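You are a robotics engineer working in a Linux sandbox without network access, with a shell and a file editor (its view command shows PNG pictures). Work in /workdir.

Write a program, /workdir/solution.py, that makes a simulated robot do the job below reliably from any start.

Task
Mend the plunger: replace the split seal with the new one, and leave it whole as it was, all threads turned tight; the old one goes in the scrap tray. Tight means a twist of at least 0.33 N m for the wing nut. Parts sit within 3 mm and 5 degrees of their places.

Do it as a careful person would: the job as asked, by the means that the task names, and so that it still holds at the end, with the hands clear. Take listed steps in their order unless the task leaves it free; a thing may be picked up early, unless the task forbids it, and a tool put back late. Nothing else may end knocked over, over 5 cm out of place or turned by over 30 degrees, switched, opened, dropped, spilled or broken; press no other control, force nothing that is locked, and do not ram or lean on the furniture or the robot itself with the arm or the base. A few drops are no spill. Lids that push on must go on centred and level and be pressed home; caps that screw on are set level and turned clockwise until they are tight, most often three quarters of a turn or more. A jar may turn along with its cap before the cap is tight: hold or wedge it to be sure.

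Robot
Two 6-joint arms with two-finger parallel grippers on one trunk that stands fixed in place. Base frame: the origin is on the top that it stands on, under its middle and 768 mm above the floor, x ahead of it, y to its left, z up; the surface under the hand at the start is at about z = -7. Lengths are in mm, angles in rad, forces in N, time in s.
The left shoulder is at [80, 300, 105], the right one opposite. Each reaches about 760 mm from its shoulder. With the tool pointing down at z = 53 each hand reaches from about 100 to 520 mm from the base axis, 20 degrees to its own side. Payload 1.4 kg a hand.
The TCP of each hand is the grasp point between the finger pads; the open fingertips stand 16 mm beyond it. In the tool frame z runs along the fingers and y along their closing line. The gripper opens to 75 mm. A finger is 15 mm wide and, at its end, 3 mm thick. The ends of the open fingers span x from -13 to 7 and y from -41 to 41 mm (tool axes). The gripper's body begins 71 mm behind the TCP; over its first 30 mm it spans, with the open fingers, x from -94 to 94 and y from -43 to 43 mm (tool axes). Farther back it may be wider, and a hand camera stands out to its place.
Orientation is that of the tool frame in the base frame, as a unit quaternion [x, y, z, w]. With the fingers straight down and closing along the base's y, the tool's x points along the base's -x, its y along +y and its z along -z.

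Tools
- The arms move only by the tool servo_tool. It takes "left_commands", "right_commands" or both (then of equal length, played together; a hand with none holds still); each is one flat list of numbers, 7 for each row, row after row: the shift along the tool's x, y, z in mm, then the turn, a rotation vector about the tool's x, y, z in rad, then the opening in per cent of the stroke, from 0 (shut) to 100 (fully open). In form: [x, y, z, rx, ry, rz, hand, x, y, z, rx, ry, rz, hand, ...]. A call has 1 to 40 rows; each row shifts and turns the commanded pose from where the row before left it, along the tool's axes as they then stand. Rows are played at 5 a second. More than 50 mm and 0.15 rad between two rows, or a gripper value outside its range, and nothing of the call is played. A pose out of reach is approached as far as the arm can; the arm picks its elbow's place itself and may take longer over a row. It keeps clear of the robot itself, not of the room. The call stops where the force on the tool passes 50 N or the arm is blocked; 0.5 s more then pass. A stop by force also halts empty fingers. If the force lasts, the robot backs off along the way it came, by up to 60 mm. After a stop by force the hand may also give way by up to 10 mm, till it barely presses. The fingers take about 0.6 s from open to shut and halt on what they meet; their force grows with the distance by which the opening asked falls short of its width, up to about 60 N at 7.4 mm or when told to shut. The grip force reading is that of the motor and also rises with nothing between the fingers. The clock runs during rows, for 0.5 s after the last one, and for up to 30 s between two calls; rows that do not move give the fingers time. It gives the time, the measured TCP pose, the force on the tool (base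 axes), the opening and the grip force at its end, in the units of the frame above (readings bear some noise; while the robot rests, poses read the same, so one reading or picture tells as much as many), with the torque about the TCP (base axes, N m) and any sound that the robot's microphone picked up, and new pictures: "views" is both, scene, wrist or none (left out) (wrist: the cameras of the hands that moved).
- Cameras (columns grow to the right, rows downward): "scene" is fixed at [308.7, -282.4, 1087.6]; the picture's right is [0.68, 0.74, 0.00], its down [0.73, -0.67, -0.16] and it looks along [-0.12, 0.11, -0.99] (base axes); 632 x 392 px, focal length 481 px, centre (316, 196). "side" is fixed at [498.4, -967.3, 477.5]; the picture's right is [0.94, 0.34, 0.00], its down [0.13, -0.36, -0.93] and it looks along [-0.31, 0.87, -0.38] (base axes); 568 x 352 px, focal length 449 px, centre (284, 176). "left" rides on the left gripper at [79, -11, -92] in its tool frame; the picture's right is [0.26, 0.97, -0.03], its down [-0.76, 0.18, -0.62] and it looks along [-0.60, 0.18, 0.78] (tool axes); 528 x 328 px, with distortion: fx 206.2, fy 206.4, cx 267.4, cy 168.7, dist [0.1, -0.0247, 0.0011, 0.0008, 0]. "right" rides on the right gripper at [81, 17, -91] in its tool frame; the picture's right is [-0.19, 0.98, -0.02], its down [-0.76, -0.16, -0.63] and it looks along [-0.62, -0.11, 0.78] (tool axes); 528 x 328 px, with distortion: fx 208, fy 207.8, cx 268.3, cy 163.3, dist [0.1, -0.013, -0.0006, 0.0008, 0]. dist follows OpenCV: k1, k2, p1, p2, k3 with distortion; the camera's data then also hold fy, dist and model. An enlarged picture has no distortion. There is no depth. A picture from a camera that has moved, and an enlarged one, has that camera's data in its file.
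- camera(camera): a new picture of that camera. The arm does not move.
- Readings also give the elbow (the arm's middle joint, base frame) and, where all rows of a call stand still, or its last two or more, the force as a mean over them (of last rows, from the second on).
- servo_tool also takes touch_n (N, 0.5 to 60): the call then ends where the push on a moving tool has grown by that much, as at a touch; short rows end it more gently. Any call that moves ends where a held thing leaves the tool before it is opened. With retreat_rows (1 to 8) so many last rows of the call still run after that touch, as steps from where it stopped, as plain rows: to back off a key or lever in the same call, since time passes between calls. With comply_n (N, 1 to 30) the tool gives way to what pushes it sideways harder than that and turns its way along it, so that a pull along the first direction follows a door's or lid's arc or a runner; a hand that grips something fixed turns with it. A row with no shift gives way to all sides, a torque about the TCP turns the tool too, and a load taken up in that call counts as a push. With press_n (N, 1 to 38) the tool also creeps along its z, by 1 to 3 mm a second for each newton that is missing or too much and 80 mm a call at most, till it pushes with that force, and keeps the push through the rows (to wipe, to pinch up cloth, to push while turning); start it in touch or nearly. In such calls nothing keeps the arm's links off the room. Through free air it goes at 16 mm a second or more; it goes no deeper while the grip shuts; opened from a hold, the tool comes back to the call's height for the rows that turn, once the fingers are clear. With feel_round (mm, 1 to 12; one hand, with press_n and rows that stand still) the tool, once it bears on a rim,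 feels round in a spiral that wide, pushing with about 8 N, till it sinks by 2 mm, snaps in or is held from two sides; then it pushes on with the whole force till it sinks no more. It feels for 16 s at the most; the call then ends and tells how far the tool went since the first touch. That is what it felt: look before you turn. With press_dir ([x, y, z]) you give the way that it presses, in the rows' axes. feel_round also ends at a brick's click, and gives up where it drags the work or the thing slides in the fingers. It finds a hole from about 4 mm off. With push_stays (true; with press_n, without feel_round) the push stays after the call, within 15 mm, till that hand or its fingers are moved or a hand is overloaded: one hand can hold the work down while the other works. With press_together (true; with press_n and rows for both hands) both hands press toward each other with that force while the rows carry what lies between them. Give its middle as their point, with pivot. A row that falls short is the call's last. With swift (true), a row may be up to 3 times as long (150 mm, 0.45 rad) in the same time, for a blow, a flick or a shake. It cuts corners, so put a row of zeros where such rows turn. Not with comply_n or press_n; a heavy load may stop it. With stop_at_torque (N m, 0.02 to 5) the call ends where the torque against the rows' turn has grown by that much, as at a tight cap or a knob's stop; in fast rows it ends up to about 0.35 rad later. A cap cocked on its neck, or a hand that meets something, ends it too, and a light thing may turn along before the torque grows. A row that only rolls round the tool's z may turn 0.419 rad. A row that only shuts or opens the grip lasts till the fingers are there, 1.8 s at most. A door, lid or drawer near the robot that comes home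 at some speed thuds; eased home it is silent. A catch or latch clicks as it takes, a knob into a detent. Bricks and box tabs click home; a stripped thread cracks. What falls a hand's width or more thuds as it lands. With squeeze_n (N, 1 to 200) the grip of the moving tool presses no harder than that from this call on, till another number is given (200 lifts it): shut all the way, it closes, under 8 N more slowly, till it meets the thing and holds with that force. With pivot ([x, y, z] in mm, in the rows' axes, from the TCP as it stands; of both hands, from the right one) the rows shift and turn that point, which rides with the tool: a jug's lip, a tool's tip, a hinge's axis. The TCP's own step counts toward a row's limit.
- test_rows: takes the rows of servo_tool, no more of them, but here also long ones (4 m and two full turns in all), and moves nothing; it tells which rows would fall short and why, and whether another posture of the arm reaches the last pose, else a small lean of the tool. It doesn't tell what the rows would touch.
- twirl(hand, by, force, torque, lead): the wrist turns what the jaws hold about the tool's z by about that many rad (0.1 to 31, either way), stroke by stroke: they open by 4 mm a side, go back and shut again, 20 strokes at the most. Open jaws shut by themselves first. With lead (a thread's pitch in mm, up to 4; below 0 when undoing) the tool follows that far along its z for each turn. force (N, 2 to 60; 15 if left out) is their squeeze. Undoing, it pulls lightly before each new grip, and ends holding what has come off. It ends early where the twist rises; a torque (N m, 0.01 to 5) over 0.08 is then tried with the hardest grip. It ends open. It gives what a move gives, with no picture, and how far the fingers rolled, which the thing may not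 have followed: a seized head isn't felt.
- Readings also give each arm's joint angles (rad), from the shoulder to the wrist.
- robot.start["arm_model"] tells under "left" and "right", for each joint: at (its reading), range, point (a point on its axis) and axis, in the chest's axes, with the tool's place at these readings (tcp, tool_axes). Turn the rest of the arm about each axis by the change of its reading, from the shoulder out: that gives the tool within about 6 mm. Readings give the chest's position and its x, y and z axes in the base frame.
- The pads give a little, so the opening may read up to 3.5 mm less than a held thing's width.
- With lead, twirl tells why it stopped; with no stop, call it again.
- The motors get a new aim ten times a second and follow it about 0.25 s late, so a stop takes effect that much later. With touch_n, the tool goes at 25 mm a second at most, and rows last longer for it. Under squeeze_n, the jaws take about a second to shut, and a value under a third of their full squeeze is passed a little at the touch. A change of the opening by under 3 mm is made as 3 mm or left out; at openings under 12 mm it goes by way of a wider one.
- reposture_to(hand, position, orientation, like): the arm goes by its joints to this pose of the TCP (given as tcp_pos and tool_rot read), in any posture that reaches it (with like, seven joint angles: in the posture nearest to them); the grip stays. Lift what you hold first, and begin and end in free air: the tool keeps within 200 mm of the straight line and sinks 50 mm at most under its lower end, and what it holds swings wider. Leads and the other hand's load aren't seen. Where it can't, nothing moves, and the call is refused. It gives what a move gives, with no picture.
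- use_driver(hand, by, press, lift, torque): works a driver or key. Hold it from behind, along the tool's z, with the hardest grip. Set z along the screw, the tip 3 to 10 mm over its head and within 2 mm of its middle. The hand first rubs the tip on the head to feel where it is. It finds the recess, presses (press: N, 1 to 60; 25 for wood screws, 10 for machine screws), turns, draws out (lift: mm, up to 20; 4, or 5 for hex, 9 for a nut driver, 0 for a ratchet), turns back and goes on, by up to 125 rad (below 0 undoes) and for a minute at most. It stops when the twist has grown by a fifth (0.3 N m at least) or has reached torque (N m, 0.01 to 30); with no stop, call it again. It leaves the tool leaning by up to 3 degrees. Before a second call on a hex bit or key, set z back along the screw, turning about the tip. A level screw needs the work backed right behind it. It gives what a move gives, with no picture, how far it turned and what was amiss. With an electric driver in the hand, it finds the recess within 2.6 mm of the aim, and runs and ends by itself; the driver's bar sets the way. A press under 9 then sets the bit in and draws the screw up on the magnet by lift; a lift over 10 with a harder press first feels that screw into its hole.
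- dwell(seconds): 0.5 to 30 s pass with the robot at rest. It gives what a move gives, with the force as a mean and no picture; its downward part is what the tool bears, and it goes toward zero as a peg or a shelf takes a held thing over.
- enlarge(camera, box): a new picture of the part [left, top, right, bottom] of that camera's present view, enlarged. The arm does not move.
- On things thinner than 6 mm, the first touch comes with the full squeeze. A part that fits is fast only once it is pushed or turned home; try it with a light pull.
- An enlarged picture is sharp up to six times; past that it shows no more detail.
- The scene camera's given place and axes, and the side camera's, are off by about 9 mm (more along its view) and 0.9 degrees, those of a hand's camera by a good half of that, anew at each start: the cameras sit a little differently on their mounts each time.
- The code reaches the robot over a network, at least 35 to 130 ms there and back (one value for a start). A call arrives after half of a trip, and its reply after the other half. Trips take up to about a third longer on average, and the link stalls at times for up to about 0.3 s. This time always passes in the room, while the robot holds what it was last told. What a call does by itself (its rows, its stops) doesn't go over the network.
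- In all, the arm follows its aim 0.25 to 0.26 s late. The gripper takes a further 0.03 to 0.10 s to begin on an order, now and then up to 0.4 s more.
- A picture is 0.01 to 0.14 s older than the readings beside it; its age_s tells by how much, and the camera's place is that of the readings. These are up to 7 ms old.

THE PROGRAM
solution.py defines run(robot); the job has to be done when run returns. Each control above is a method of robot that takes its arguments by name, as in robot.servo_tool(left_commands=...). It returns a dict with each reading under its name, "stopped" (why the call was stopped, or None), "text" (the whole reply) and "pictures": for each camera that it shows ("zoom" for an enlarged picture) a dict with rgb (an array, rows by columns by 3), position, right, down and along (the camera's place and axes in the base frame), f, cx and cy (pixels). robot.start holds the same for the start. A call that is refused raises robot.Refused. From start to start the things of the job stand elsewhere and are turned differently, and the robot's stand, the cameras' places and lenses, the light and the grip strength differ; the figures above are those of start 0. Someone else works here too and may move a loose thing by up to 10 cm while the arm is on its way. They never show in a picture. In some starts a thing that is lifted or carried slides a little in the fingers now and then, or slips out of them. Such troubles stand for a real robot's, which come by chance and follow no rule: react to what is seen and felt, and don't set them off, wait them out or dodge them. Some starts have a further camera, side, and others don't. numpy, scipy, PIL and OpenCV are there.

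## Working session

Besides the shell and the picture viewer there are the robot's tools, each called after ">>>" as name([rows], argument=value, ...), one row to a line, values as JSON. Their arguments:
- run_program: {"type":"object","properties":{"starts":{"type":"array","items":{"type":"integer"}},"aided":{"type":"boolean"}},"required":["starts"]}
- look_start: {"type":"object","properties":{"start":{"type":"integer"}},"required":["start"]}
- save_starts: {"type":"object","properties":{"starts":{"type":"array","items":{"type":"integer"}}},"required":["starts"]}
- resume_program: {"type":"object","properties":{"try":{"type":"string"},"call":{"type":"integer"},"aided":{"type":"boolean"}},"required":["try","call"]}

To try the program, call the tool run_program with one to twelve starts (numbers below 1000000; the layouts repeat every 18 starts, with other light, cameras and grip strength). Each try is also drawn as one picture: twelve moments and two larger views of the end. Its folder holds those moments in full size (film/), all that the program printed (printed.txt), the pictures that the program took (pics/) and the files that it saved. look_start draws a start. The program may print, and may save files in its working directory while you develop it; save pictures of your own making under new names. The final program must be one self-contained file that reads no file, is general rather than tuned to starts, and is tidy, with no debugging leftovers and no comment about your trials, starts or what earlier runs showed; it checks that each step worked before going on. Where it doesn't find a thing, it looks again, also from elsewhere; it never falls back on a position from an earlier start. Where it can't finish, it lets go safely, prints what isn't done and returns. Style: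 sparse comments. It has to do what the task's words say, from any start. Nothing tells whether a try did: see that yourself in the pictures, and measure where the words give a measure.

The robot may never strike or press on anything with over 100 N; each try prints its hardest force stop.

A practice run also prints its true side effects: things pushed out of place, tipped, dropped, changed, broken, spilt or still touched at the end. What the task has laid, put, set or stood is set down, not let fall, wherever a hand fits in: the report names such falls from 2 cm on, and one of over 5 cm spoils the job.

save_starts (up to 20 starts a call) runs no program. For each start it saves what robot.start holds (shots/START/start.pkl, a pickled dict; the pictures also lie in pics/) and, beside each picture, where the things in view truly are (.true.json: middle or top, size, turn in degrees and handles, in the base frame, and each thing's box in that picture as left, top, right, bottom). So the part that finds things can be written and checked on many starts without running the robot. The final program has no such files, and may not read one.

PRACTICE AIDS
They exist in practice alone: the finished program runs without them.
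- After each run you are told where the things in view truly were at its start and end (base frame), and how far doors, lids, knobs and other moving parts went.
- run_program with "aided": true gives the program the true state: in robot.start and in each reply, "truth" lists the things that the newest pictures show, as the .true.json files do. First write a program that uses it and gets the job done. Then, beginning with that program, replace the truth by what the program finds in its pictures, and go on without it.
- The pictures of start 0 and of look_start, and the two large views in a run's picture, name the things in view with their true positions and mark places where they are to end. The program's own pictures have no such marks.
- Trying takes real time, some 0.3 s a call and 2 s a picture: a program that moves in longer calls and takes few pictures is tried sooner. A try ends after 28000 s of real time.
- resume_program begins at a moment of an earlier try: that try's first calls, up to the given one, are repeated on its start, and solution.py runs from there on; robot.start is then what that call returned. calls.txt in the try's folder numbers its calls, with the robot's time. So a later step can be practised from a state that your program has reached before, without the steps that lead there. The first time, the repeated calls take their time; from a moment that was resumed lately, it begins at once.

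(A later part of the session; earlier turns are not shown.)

```bash
cd /workdir && ls && cat tools/final.sh && cat tools/mk.sh && wc -l src/*.py
```

```text
__pycache__
exp
pics
runs
shots
solution.py
src
src_old
src_v3
src_v4
start0
tools
view
cd /workdir; cat src/[a-z]_*.py | grep -v '# DEBUG$' > solution.py; python3 -m py_compile solution.py
grep -nE '\b(say|shot|keep|trace|Spy|true_of|six|_LOG|_CALLS|DEBUG|imwrite|open\()\b' solution.py; wc solution.py
cd /workdir; cat src/a0_debug.py src/[a-z]_*.py "$@" > solution.py; python3 -m py_compile solution.py
    44 src/a0_debug.py
   119 src/a_math.py
   289 src/b_edges.py
    60 src/c_shapes.py
   205 src/d_arm.py
   107 src/e_bench.py
   334 src/f_scene.py
    99 src/g_moves.py
   209 src/h_eyes.py
   641 src/i_job.py
  2107 total
```

```bash
cd /workdir && cat src/a0_debug.py src/a_math.py src/b_edges.py src/c_shapes.py
```

```text
import pickle as _pk, os as _os, time as _time
_LOG=[]; _F=[]
def say(*a):
    if not _F: _F.append(open('log.txt','w'))
    import numpy as np
    np.set_printoptions(precision=2, suppress=True, linewidth=220)
    print(*a,file=_F[0],flush=True)
def six(g): return f"[{g[0]:.1f} {g[1]:.1f} {g[2]:.1f} | {g[3]/DEG:.1f} {g[4]/DEG:.1f} {g[5]/DEG:.1f}]"
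def trace(a,n,o):
    import sys
    f=sys._getframe(1); names=[]
    while f and len(names)<2:
        if f.f_code.co_name not in('send','follow','move'): names.append(f.f_code.co_name)
        f=f.f_back
    r=a.reply; known=('time_s','left_','right_','chest','left joints','right joints','stopped')
    extra=' / '.join(l for l in r['text'].split('\n') if not l.startswith(known))
    say(f"   #{_CALLS[0]} t={r['time_s']:.0f} {'<'.join(names)} n={n} p={a.T[:3,3].round(1)} roll={a.roll(a.T)/DEG:.0f} err={six(gap(a.aim,a.read))} F={a.force} T={a.torque} w={a.width} g={r[a.side+'_grip_force']} {o or ''} {r['stopped'] or ''} {extra}")
_CALLS=[0]
class Spy:
    def __init__(s,r): s._r=r; s.start=r.start; s.Refused=r.Refused; s.truth={t['name']:t for t in r.start.get('truth',[])}
    def __getattr__(s,k):
        f=getattr(s._r,k)
        def g(**kw):
            _CALLS[0]+=1; r=f(**kw)
            s.truth.update({t['name']:t for t in r.get('truth') or []})
            return r
        return g
def true_of(robot,part):
    t=robot.truth.get('brass follower' if part.name=='follower' else part.name)
    return f"TRUE {t['centre']} t{t['tilt']}" if t else ''
def keep(tag,**kw):
    if 'view' in kw:
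        v=kw['view']; S=[STAND,NUT,SEAL,FOLLOWER,FINGERS[1],FINGERS[-1]]
        kw['view']=dict(jpg=cv2.imencode('.png',v.rgb)[1],f=v.f,centre=v.centre,eye=v.eye,hidden=np.packbits(v.hidden),screens=[(S.index(b.shape),b.out) for b in v.screens])
    with open('keep.pkl','ab') as f: _pk.dump((tag,_CALLS[0],kw),f)
def draw(view,bodies=(),k=1,clouds=()):
    im=(255*(cv2.resize(view.rgb,None,fx=k,fy=k,interpolation=cv2.INTER_CUBIC)/255)**.75).astype(np.uint8)
    if bodies:
        e=Outline(view,bodies)
        for u,kind in zip(e.pixels,e.kinds): cv2.circle(im,tuple(np.rint(((u+.5)*k-.5)*16).astype(int).tolist()),12,[(0,255,0),(255,0,0),(0,120,255),(255,0,255)][kind],-1,cv2.LINE_AA,4)
    for P in clouds: cv2.polylines(im,[cv2.convexHull(np.rint(view.project(P)*k).astype(np.int32))],True,(0,255,255),1)
    return im
def shot(tag,view,bodies=(),clouds=()):
    _LOG.append(1); cv2.imwrite(f'v{len(_LOG):03d}_{_CALLS[0]}_{tag.replace(" ","")}.jpg',draw(view,bodies,1,clouds)[...,::-1],[cv2.IMWRITE_JPEG_QUALITY,90])
"""Mend the plunger: wing nut and follower off, split seal to the tray, new seal, follower and nut on."""

import contextlib
import itertools

import cv2
import numpy as np
from scipy.optimize import least_squares
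from scipy.spatial import ConvexHull
from scipy.spatial.transform import Rotation

X, Y, Z = np.eye(3)
DEG = np.pi / 180


class Trouble(Exception):
    """A step did not work."""


# ---------------------------------------------------------------- geometry

def unit(v):
    return v / (np.linalg.norm(v, axis=-1, keepdims=True) + 1e-12)


def norm(v):
    return float(np.linalg.norm(v))


def wrap(angle, period=2 * np.pi):
    return (angle + period / 2) % period - period / 2


def rot(v):
    return Rotation.from_rotvec(v).as_matrix()


def rotvec(R):
    return Rotation.from_matrix(R[:3, :3]).as_rotvec()


def pose(p=(0, 0, 0), R=np.eye(3)):
    T = np.tile(np.eye(4), np.shape(R)[:-2] + (1, 1))
    T[..., :3, :3], T[..., :3, 3] = R, p
    return T


def spin(angle):
    return pose(R=rot(Z * angle))


def about(p, turn):
    """The motion that turns by one or many rotation vectors about the point p."""
    return pose(p, rot(turn)) @ pose(-p)


def inv(T):
    return pose(-T[:3, :3].T @ T[:3, 3], T[:3, :3].T)


def apply(T, P):
    return np.asarray(P) @ T[:3, :3].T + T[:3, 3]


def nudge(T, d):
    """Shift T by d[:3] and turn it about its own origin by d[3:], both in the outer axes."""
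    d = np.r_[d, np.zeros(6 - len(d))]
    return pose(T[:3, 3] + d[:3], rot(d[3:]) @ T[:3, :3])


def gap(A, B):
    """The nudge that takes A to B."""
    return np.r_[B[:3, 3] - A[:3, 3], rotvec(B[:3, :3] @ A[:3, :3].T)]


def heading(T):
    return np.arctan2(T[1, 0], T[0, 0])


def slope(T):
    return np.arccos(np.clip(T[2, 2], -1, 1))


def swing(a, b):
    """The shortest rotation vector from direction a to direction b."""
    c = np.cross(a, b)
    return unit(c) * np.arctan2(norm(c), a @ b)


def levelled(T):
    return nudge(T, np.r_[0, 0, 0, swing(T[:3, 2], Z)])


def between(A, B, step, turn):
    """Poses along the straight way from A to B, B included."""
    d = gap(A, B)
    n = int(max(norm(d[:3]) / step, norm(d[3:]) / turn)) + 1
    return [nudge(A, d * (k + 1) / n) for k in range(n)]


def rings(*circles, count=12):
    """Points on circles about the z axis, each given as (radius, height)."""
    a = np.arange(count) * 2 * np.pi / count
    return np.vstack([np.c_[r * np.cos(a), r * np.sin(a), z + 0 * a] for r, z in circles])


def evolve(merit, crowd, rounds, tries=1500):
    """A seeded random search for the highest merit; returns the last crowd, best first, and its best merit."""
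    dice = np.random.default_rng(0)
    for _ in range(rounds):
        merits = merit(crowd)
        elite = crowd[np.argsort(-merits)[:50]]
        a, b, c = elite[dice.integers(50, size=(3, tries))]
        crowd = np.vstack([elite, a + (b - c) * dice.uniform(0.1, 0.9, (tries, 1))])
    return crowd, float(merits.max())


def scatter(x, count=4500):
    return x + np.random.default_rng(0).normal(size=(count, len(x))) * np.linspace(0.3, 1.4, count)[:, None]


# ---------------------------------------------------------------- shapes and their edges in pictures

UNSEEN = 0.35  # what an edge point out of sight scores
ANY, WARM, COOL, DARK = range(4)  # how the inner side of an outline differs from what lies behind it
CONTRAST = np.array([[0, 0, 0], [0, 0.9, 0.7], [0, -0.9, -0.7], [-1, 0, 0]], np.float32)


class Shape:
    """Edges to look for in pictures, and the solids that hide them."""

    def __init__(self):
        self.table = np.zeros((0, 14))
        self.drums, self.solids = [], []

    def add(self, P, along, face1, face2, kind, crease):
        columns = [np.broadcast_to(c, P.shape) for c in (P, along, face1, face2)]
        self.table = np.vstack([self.table, np.c_[np.hstack(columns), np.tile([kind, crease], (len(P), 1))]])

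    def lathe(self, profile, kind=ANY):
        """A solid about the z axis; profile lists (radius, height, edge points) anticlockwise."""
        corners = np.array(profile, float)[:, :2]
        sides = np.roll(corners, -1, 0) - corners
        faces = unit(sides[:, ::-1] * [1, -1])
        for k, (r, z, n) in enumerate(profile):
            a = np.linspace(0, 2 * np.pi, n, endpoint=False)
            out = np.c_[np.cos(a), np.sin(a), 0 * a]
            self.add(r * out + z * Z, np.cross(Z, out), *(f[0] * out + f[1] * Z for f in faces[[k - 1, k]]), kind, 1)
            if sides[k, 1] > 7 and (n or profile[k + 1][2]):
                self.drums.append((corners[k], sides[k], kind))
        section = cv2.fillPoly(np.zeros((600, 200), np.uint8), [np.rint(corners * 4 + [0, 4]).astype(np.int32)], 1)
        self.solids.append(lambda P: section[np.clip(P[..., 2] * 4 + 4.5, 0, 599).astype(int), np.minimum(
            np.hypot(P[..., 0], P[..., 1]) * 4 + 0.5, 199).astype(int)] > 0)
        return self

    def prism(self, foot, top, counts=(0, 0, 0), kind=ANY):
        """A convex solid between two anticlockwise polygons; counts are edge points for foot, top and sides."""
        foot, top = np.array(foot, float), np.array(top, float)
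        up = unit(np.cross(foot[1] - foot[0], foot[2] - foot[1]))
        faces = unit(np.cross(np.roll(foot, -1, 0) - foot, top - foot))
        for ring, cap, n in zip((foot, top), (-up, up), counts):
            for a, b, face in zip(ring, np.roll(ring, -1, 0), faces):
                self.add(np.linspace(a, b, n + 2)[1:-1], unit(b - a), cap, face, kind, 0)
        for k, (a, b) in enumerate(zip(foot, top)):
            self.add(np.linspace(a, b, counts[2] + 2)[1:-1], unit(b - a), faces[k - 1], faces[k], kind, 0)
        planes = np.vstack([faces, -up, up])
        levels = (planes * np.vstack([foot, foot[0], top[0]])).sum(1)
        self.solids.append(lambda P: (P @ planes.T < levels).all(-1))
        return self

    def edges(self, eye):
        """Points, tangents, outward directions, kinds, and which points face an eye at that place."""
        P, along, face1, face2, rest = np.split(self.table, [3, 6, 9, 12], axis=1)
        front1, front2 = (((eye - P) * face).sum(1) > 0 for face in (face1, face2))
        rim = front1 != front2
        parts = [(P, along, face1 + face2, np.where(rim, rest[:, 0], ANY), rim | (front1 & (rest[:, 1] > 0)))]
        for corner, side, kind in self.drums:
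            rz = np.linspace(corner, corner + side, 7)[1:-1]
            share = (corner[0] + side[0] / side[1] * (eye[2] - corner[1])) / (np.hypot(*eye[:2]) + 1e-9)
            for sign in (-1, 1):
                a = np.arctan2(eye[1], eye[0]) + sign * np.arccos(np.clip(share, -1, 1))
                out = np.tile([np.cos(a), np.sin(a), 0], (5, 1))
                parts.append((rz[:, :1] * out + rz[:, 1:] * Z, unit(side[0] * out + side[1] * Z), out,
                              np.full(5, kind), np.full(5, abs(share) < 0.9)))
        return [np.concatenate(column) for column in zip(*parts)]


class Body:
    def __init__(self, shape, T, scale=(1, 1, 1)):
        self.shape, self.out = shape, T @ np.diag([*scale, 1])
        self.back = np.linalg.inv(self.out)

    def edges(self, eye):
        P, along, outward, kinds, facing = self.shape.edges(apply(self.back, eye[:3, 3]))
        return apply(self.out, P), along @ self.out[:3, :3].T, outward @ self.out[:3, :3].T, kinds, facing

    def holds(self, P):
        local = apply(self.back, P)
        return np.any([inside(local) for inside in self.shape.solids], axis=0)


def in_sight(P, eye, bodies):
    steps = np.r_[1.2, np.arange(2.5, 60, 2), np.arange(62, 150, 4)]
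    march = P[:, None] + unit(eye[:3, 3] - P)[:, None] * steps[:, None]
    free = np.ones(len(P), bool)
    for body in bodies:
        if body.shape.solids:
            free[free] = ~body.holds(march[free]).any(1)
    return free


def camera_pose(picture):
    axes = np.array([picture[k] for k in ("right", "down", "along")]).T
    return pose(picture["position"], Rotation.from_matrix(axes).as_matrix())


class View:
    """An enlarged picture, which has no distortion; screens are bodies that may hide others in it."""

    def __init__(self, picture, eye, screens=()):
        self.eye, self.screens = eye, list(screens)
        self.f, self.centre = picture["f"], np.array([picture["cx"], picture["cy"]]) - 0.5
        self.rgb = np.ascontiguousarray(picture["rgb"], np.uint8)
        self.size = np.array(self.rgb.shape[1::-1])
        self.hidden = np.zeros(self.rgb.shape[:2], bool)
        r, g, b = cv2.split(np.log(cv2.GaussianBlur(self.rgb.astype(np.float32), (0, 0), 0.8) + 40))
        self.tones = cv2.merge([(r + g + b) / 3, r - g, (r + g) / 2 - b])

    def project(self, P):
        local = apply(inv(self.eye), P)
        return self.centre + self.f * local[..., :2] / np.maximum(local[..., 2:], 1)

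    def grain(self, P):
        """Millimetres a pixel at these points."""
        return apply(inv(self.eye), P)[..., 2] / self.f

    def on_level(self, pixels, z):
        flat = (np.asarray(pixels, float) - self.centre) / self.f
        rays = np.concatenate([flat, np.ones_like(flat[..., :1])], -1) @ self.eye[:3, :3].T
        return self.eye[:3, 3] + rays * (z - self.eye[2, 3]) / np.minimum(rays[..., 2:], -1e-3)

    def ground(self, z):
        return self.on_level(np.dstack(np.meshgrid(*map(np.arange, self.size))), z)

    def covered(self, clouds):
        """The pixels that the convex hulls of these point clouds cover."""
        mask = np.zeros(self.hidden.shape, np.uint8)
        for P in clouds:
            P = P[self.grain(P) * self.f > 10]
            if len(P):
                cv2.fillConvexPoly(mask, cv2.convexHull(np.rint(self.project(P)).astype(np.int32)), 1)
        return mask > 0

    def shows(self, pixels, margin=3):
        return ((pixels >= margin) & (pixels < self.size - margin)).all(-1)

    def sample(self, image, P):
        """An image of this view at a grid of points; zero where they are out of the picture."""
        return cv2.remap(image.astype(np.float32), self.project(P).astype(np.float32), None, cv2.INTER_LINEAR, borderValue=0)

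    def steps_across(self, edge, reach):
        """Offsets and strengths of the four clearest steps in tone along each normal of an outline."""
        offsets = np.arange(-reach - 2, reach + 3)
        line = edge.pixels[:, None] + offsets[:, None] * edge.normals[:, None]
        aside = (edge.normals[:, ::-1] * [-1, 1])[:, None]
        tones = sum(cv2.remap(self.tones, (line + k * aside).astype(np.float32), None, cv2.INTER_LINEAR,
                              borderMode=cv2.BORDER_REPLICATE) for k in (-2.4, -1.2, 0, 1.2, 2.4)) / 5
        fall = tones[:, :-2] - tones[:, 2:]
        rise = np.where(edge.kinds[:, None] == ANY, np.linalg.norm(fall, axis=2),
                        2 * (fall * CONTRAST[edge.kinds][:, None]).sum(2))
        before, here, after = rise[:, :-2], rise[:, 1:-1], rise[:, 2:]
        peaks = np.where((here >= before) & (here > after) & (here > 0.03), here, 0)
        exact = offsets[2:-2] + 0.5 * (after - before) / np.maximum(2 * here - before - after, 1e-6)
        best = np.argsort(-peaks, axis=1)[:, :4]
        return np.take_along_axis(exact, best, 1), np.take_along_axis(peaks, best, 1)

    def edge_maps(self, kinds, slack):
        """By kind and by sixteen directions, how clear such an edge lies within slack pixels; at half size."""
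        tones = cv2.GaussianBlur(self.tones, (0, 0), 0.7)
        gx, gy = (cv2.Sobel(tones, -1, k, 1 - k, scale=0.25)[::2, ::2] for k in (1, 0))
        disc = cv2.getStructuringElement(cv2.MORPH_ELLIPSE, (2 * int(round(slack / 2.5)) + 1,) * 2)
        maps = np.zeros((4, 16, *gx.shape[:2]), np.float32)
        for kind in set(kinds):
            if kind == ANY:
                xx, yy, xy = (gx * gx).sum(2), (gy * gy).sum(2), (gx * gy).sum(2)
                size, facing, period = np.sqrt(xx + yy), 0.5 * np.arctan2(2 * xy, xx - yy), np.pi
            else:
                u, v = -gx @ CONTRAST[kind], -gy @ CONTRAST[kind]
                size, facing, period = 2 * np.hypot(u, v), np.arctan2(v, u), 2 * np.pi
            clear = np.clip((size - 0.025) / 0.12, 0, 1)
            for k in range(16):
                near = clear * np.clip(1.3 - np.abs(wrap(facing - k * np.pi / 8, period)) / 0.4, 0, 1)
                maps[kind, k] = cv2.GaussianBlur(cv2.dilate(near.astype(np.float32), disc), (0, 0), slack / 4 + 0.3)
        maps[..., self.hidden[::2, ::2]] = UNSEEN
        return maps


class Outline:
    """The edge points of some bodies that a view shows. Many points on one straight line weigh as few."""

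    def __init__(self, view, bodies):
        P, along, outward, kinds, facing = map(np.concatenate, zip(*(body.edges(view.eye) for body in bodies)))
        pixels, grain = view.project(P), view.grain(P)
        index = np.flatnonzero(facing & view.shows(pixels) & (grain * view.f > 20))
        index = index[in_sight(P[index] + 0.4 * unit(outward[index]), view.eye, [*bodies, *view.screens])]
        along, outward = (view.project(P[index] + 0.1 * v[index]) - pixels[index] for v in (along, outward))
        normals = unit(along)[:, ::-1] * [-1, 1]
        self.normals = normals * np.where((normals * outward).sum(1) < 0, -1, 1)[:, None]
        self.sectors = np.rint(np.arctan2(self.normals[:, 1], self.normals[:, 0]) * 8 / np.pi).astype(int) % 16
        self.view, self.index, self.points, self.pixels = view, index, P[index], pixels[index]
        self.kinds, self.grain = kinds[index].astype(int), grain[index]
        levels = self.normals @ self.pixels.T * self.grain[:, None]
        in_line = (np.abs(levels - np.diag(levels)[:, None]) < 1.2) & (np.abs(self.normals @ self.normals.T) > 0.97)
        weights = np.minimum(18 / np.maximum(in_line.sum(1), 1), 1)
        self.weights = (weights / max(weights.sum(), 88)).astype(np.float32)

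    def share_met(self, within=0.5):
        """The share of the points that have an edge within so many millimetres."""
        if len(self.index) < 12:
            return 0.0
        width = np.maximum(within / self.grain, 1.2)
        offsets, strength = self.view.steps_across(self, int(width.max()) + 2)
        return float(((np.abs(offsets) < width[:, None]) & (strength > 0.045)).any(1) @ self.weights)


def sweep(view, choices, reach, slack):
    """Slide each choice of bodies over the picture; lists (score, its number, its level shift), best first."""
    edges = [(k, edge) for k, edge in enumerate(Outline(view, bodies) for bodies in choices) if len(edge.index) > 12]
    if not edges:
        return []
    grain = np.median(edges[0][1].grain)
    n = int(reach / grain / 2) + 1
    maps = view.edge_maps(np.concatenate([edge.kinds for _, edge in edges]), slack / grain)
    maps = np.pad(maps, [(0, 0), (0, 0), (n, n), (n, n)], constant_values=UNSEEN)
    found = []
    for k, edge in edges:
        total = sum(weight * maps[kind, sector, v:v + 2 * n + 1, u:u + 2 * n + 1] for weight, kind, sector, (u, v)
                    in zip(edge.weights, edge.kinds, edge.sectors, np.rint(edge.pixels / 2).astype(int)))
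        _, score, _, cell = cv2.minMaxLoc(total)
        middle = np.median(edge.points, axis=0)
        there = view.on_level(view.project(middle) + 2 * (np.array(cell) - n), middle[2])
        found.append((score, k, there - middle))
    return sorted(found, key=lambda entry: -entry[0])


def outlines(views, build, spread, x):
    """The outlines of build(x), each with the slopes of its pixels against x, in units of the spread."""
    bodies, shifted = build(x), [build(x + 1e-3 * step) for step in np.diag(spread)]
    found = []
    for view in views:
        edge = Outline(view, bodies)
        if len(edge.index) > 5:
            moved = [np.vstack([body.edges(view.eye)[0] for body in other])[edge.index] for other in shifted]
            found.append((edge, (view.project(moved) - edge.pixels) / 1e-3))
    return found


def search(view, build, spread, slacks=(5, 2.5, 1.2)):
    """A rough x for fit()."""
    spread = np.asarray(spread, float)
    x = np.zeros(len(spread))
    crowd = scatter(x)
    for slack in slacks:
        for edge, slopes in outlines([view], build, spread, x):
            maps = view.edge_maps(edge.kinds, slack / np.median(edge.grain))
            rows, columns = maps.shape[2:]
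            pixels, slopes = edge.pixels.astype(np.float32), slopes.astype(np.float32)

            def merit(tried):
                steps = (tried - x / spread).astype(np.float32)
                u, v = ((pixels[:, k] + steps @ slopes[..., k] + 1).astype(np.int32) >> 1 for k in (0, 1))
                inside = (u >= 0) & (u < columns) & (v >= 0) & (v < rows)
                cells = ((edge.kinds * 16 + edge.sectors) * rows + v) * columns + u
                return np.where(inside, maps.take(cells, mode="clip"), UNSEEN) @ edge.weights - 0.002 * (tried ** 2).sum(1)

            crowd, _ = evolve(merit, crowd, 4)
            x = crowd[0] * spread
    return x


def fit(views, build, spread, x, reaches=(1.6, 0.9, 0.5)):
    """Refine x, which lies about zero with the given spread, till the bodies build(x) lie on the pictures' edges."""
    spread, x = np.asarray(spread, float), np.array(x, float)
    for reach in reaches:
        parts = []
        for edge, slopes in outlines(views, build, spread, x):
            width = np.maximum(reach / edge.grain, 1.2 + min(reach, 2))
            parts.append(((slopes * edge.normals).sum(2).T, width, *edge.view.steps_across(edge, int(width.max()) + 2)))
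        if not parts:
            break
        slopes, width, offsets, strength = map(np.concatenate, zip(*parts))
        strength = strength / (strength + 0.1)
        step, rows = np.zeros(len(x)), np.arange(len(width))
        for narrowing in (1, 1, 1, 0.8, 0.8, 0.6, 0.6, 0.6):
            misses = offsets - (slopes @ step)[:, None]
            trust = strength / (1 + (misses / (0.7 * narrowing * width[:, None])) ** 2) ** 2
            pick = trust.argmax(1)
            weight = trust[rows, pick] / (0.7 * width) ** 2
            step = np.linalg.solve(slopes.T @ (slopes * weight[:, None]) + np.eye(len(x)),
                                   slopes.T @ (weight * offsets[rows, pick]) - x / spread)
        x += step * spread
    return x


def locate(views, build, spread, slacks=(5, 2.5, 1.2), within=0.5):
    """The x for which build(x) suits the views best, and the share of its edges that the first view bears out."""
    x = fit(views, build, spread, search(views[0], build, spread, slacks), within * np.array([3.2, 1.8, 1]))
    return x, Outline(views[0], build(x)).share_met(within)


# ---------------------------------------------------------------- the things, at a nominal size

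OBLONG = np.array([[1, 1, 1], [-1, 1, 1], [-1, -1, 1], [1, -1, 1.0]])
TIP = 16.0
PAD = np.array([0, 0, 10.5])
STROKE = 75.0
STUD_TOP = 109.0
PITCH = 1.5
# z, back, front and thickness, in tool axes
FINGER = [(-45.3, -50.3, 6.85, 21.4), (-11.1, -25.2, 6.5, 7.6), (2.6, -16.5, 6.5, 5.15), (15, -5.3, 6.75, 2.7),
          (TIP, -3.9, 6.3, 2.55)]
WING = np.array([(8, 0, 2), (16.7, 0, 4.7), (21.95, 0, 12.2), (21.3, 0, 16.1), (19.55, 0, 18.85), (13, 0, 19.05),
                 (8, 0, 9)])


def block(length, width, low, high):
    return np.vstack([OBLONG * [length / 2, width / 2, z] for z in (low, high)])


def stand_shape():
    shape = Shape().prism(OBLONG * [68.85, 41.9, 1.7], OBLONG * [68.85, 41.9, 10.5], (24, 24, 0), WARM)
    head = apply(spin(90 * DEG), rings((6.15, 0), count=6))
    for bolt in OBLONG * [55.7, 28.85, 0]:
        shape.prism(bolt + head + 12 * Z, bolt + head + 15.3 * Z, (3, 3, 0), COOL)
    shape.prism(OBLONG * [31.6, 20.9, 11], OBLONG * [31.6, 20.9, 27.7], (8, 8, 0), COOL)
    return shape.lathe([(0, 28, 0), (10, 28, 0), (11, 41, 0), (25.2, 63, 0), (25.2, 66.2, 48), (23.5, 68, 0),
                        (8.5, 68, 0), (8.5, 83.6, 0), (5.4, 91.8, 0), (5.4, 108.1, 12), (4.65, STUD_TOP, 16),
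                        (0, STUD_TOP, 0)])


def nut_shape():
    shape = Shape().lathe([(5.65, 0.35, 20), (10.2, 0.35, 24), (10.2, 10.7, 32), (9.5, 11.6, 0), (6.75, 11.6, 20),
                           (5.65, 10.35, 20)])
    for flip in ([1, 1, 1], [-1, -1, 1]):
        shape.prism((WING + 2.45 * Y) * flip, (WING - 2.45 * Y) * flip, (4, 4, 3))
    return shape


def finger_shape(side):
    shape = Shape()
    cuts = [np.array([[back, 0, z], [front, 0, z], [front, side * thick, z], [back, side * thick, z]])[::side]
            for z, back, front, thick in FINGER]
    for foot, top, counts in zip(cuts, cuts[1:], [(0, 0, 12), (0, 0, 14), (0, 0, 12), (0, 4, 3)]):
        shape.prism(foot, top, counts, DARK)
    return shape


STAND = stand_shape()
NUT = nut_shape()
SEAL = Shape().lathe([(9.05, 0, 28), (26.7, 1.8, 40), (27.8, 16.1, 60), (25.3, 16.1, 60), (23.9, 3.45, 0),
                      (9.05, 3.45, 28)])
FOLLOWER = Shape().lathe([(9.1, 0, 28), (22.85, 0, 40), (22.85, 4.05, 60), (14.95, 6, 0), (14.95, 24.05, 40),
                          (14, 25.5, 0), (10.25, 25.5, 28), (9.1, 23.3, 28)])
FINGERS = {side: finger_shape(side) for side in (1, -1)}


def fingers(T, width):
    return [Body(shape, T @ pose(side * width / 2 * Y)) for side, shape in FINGERS.items()]
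```

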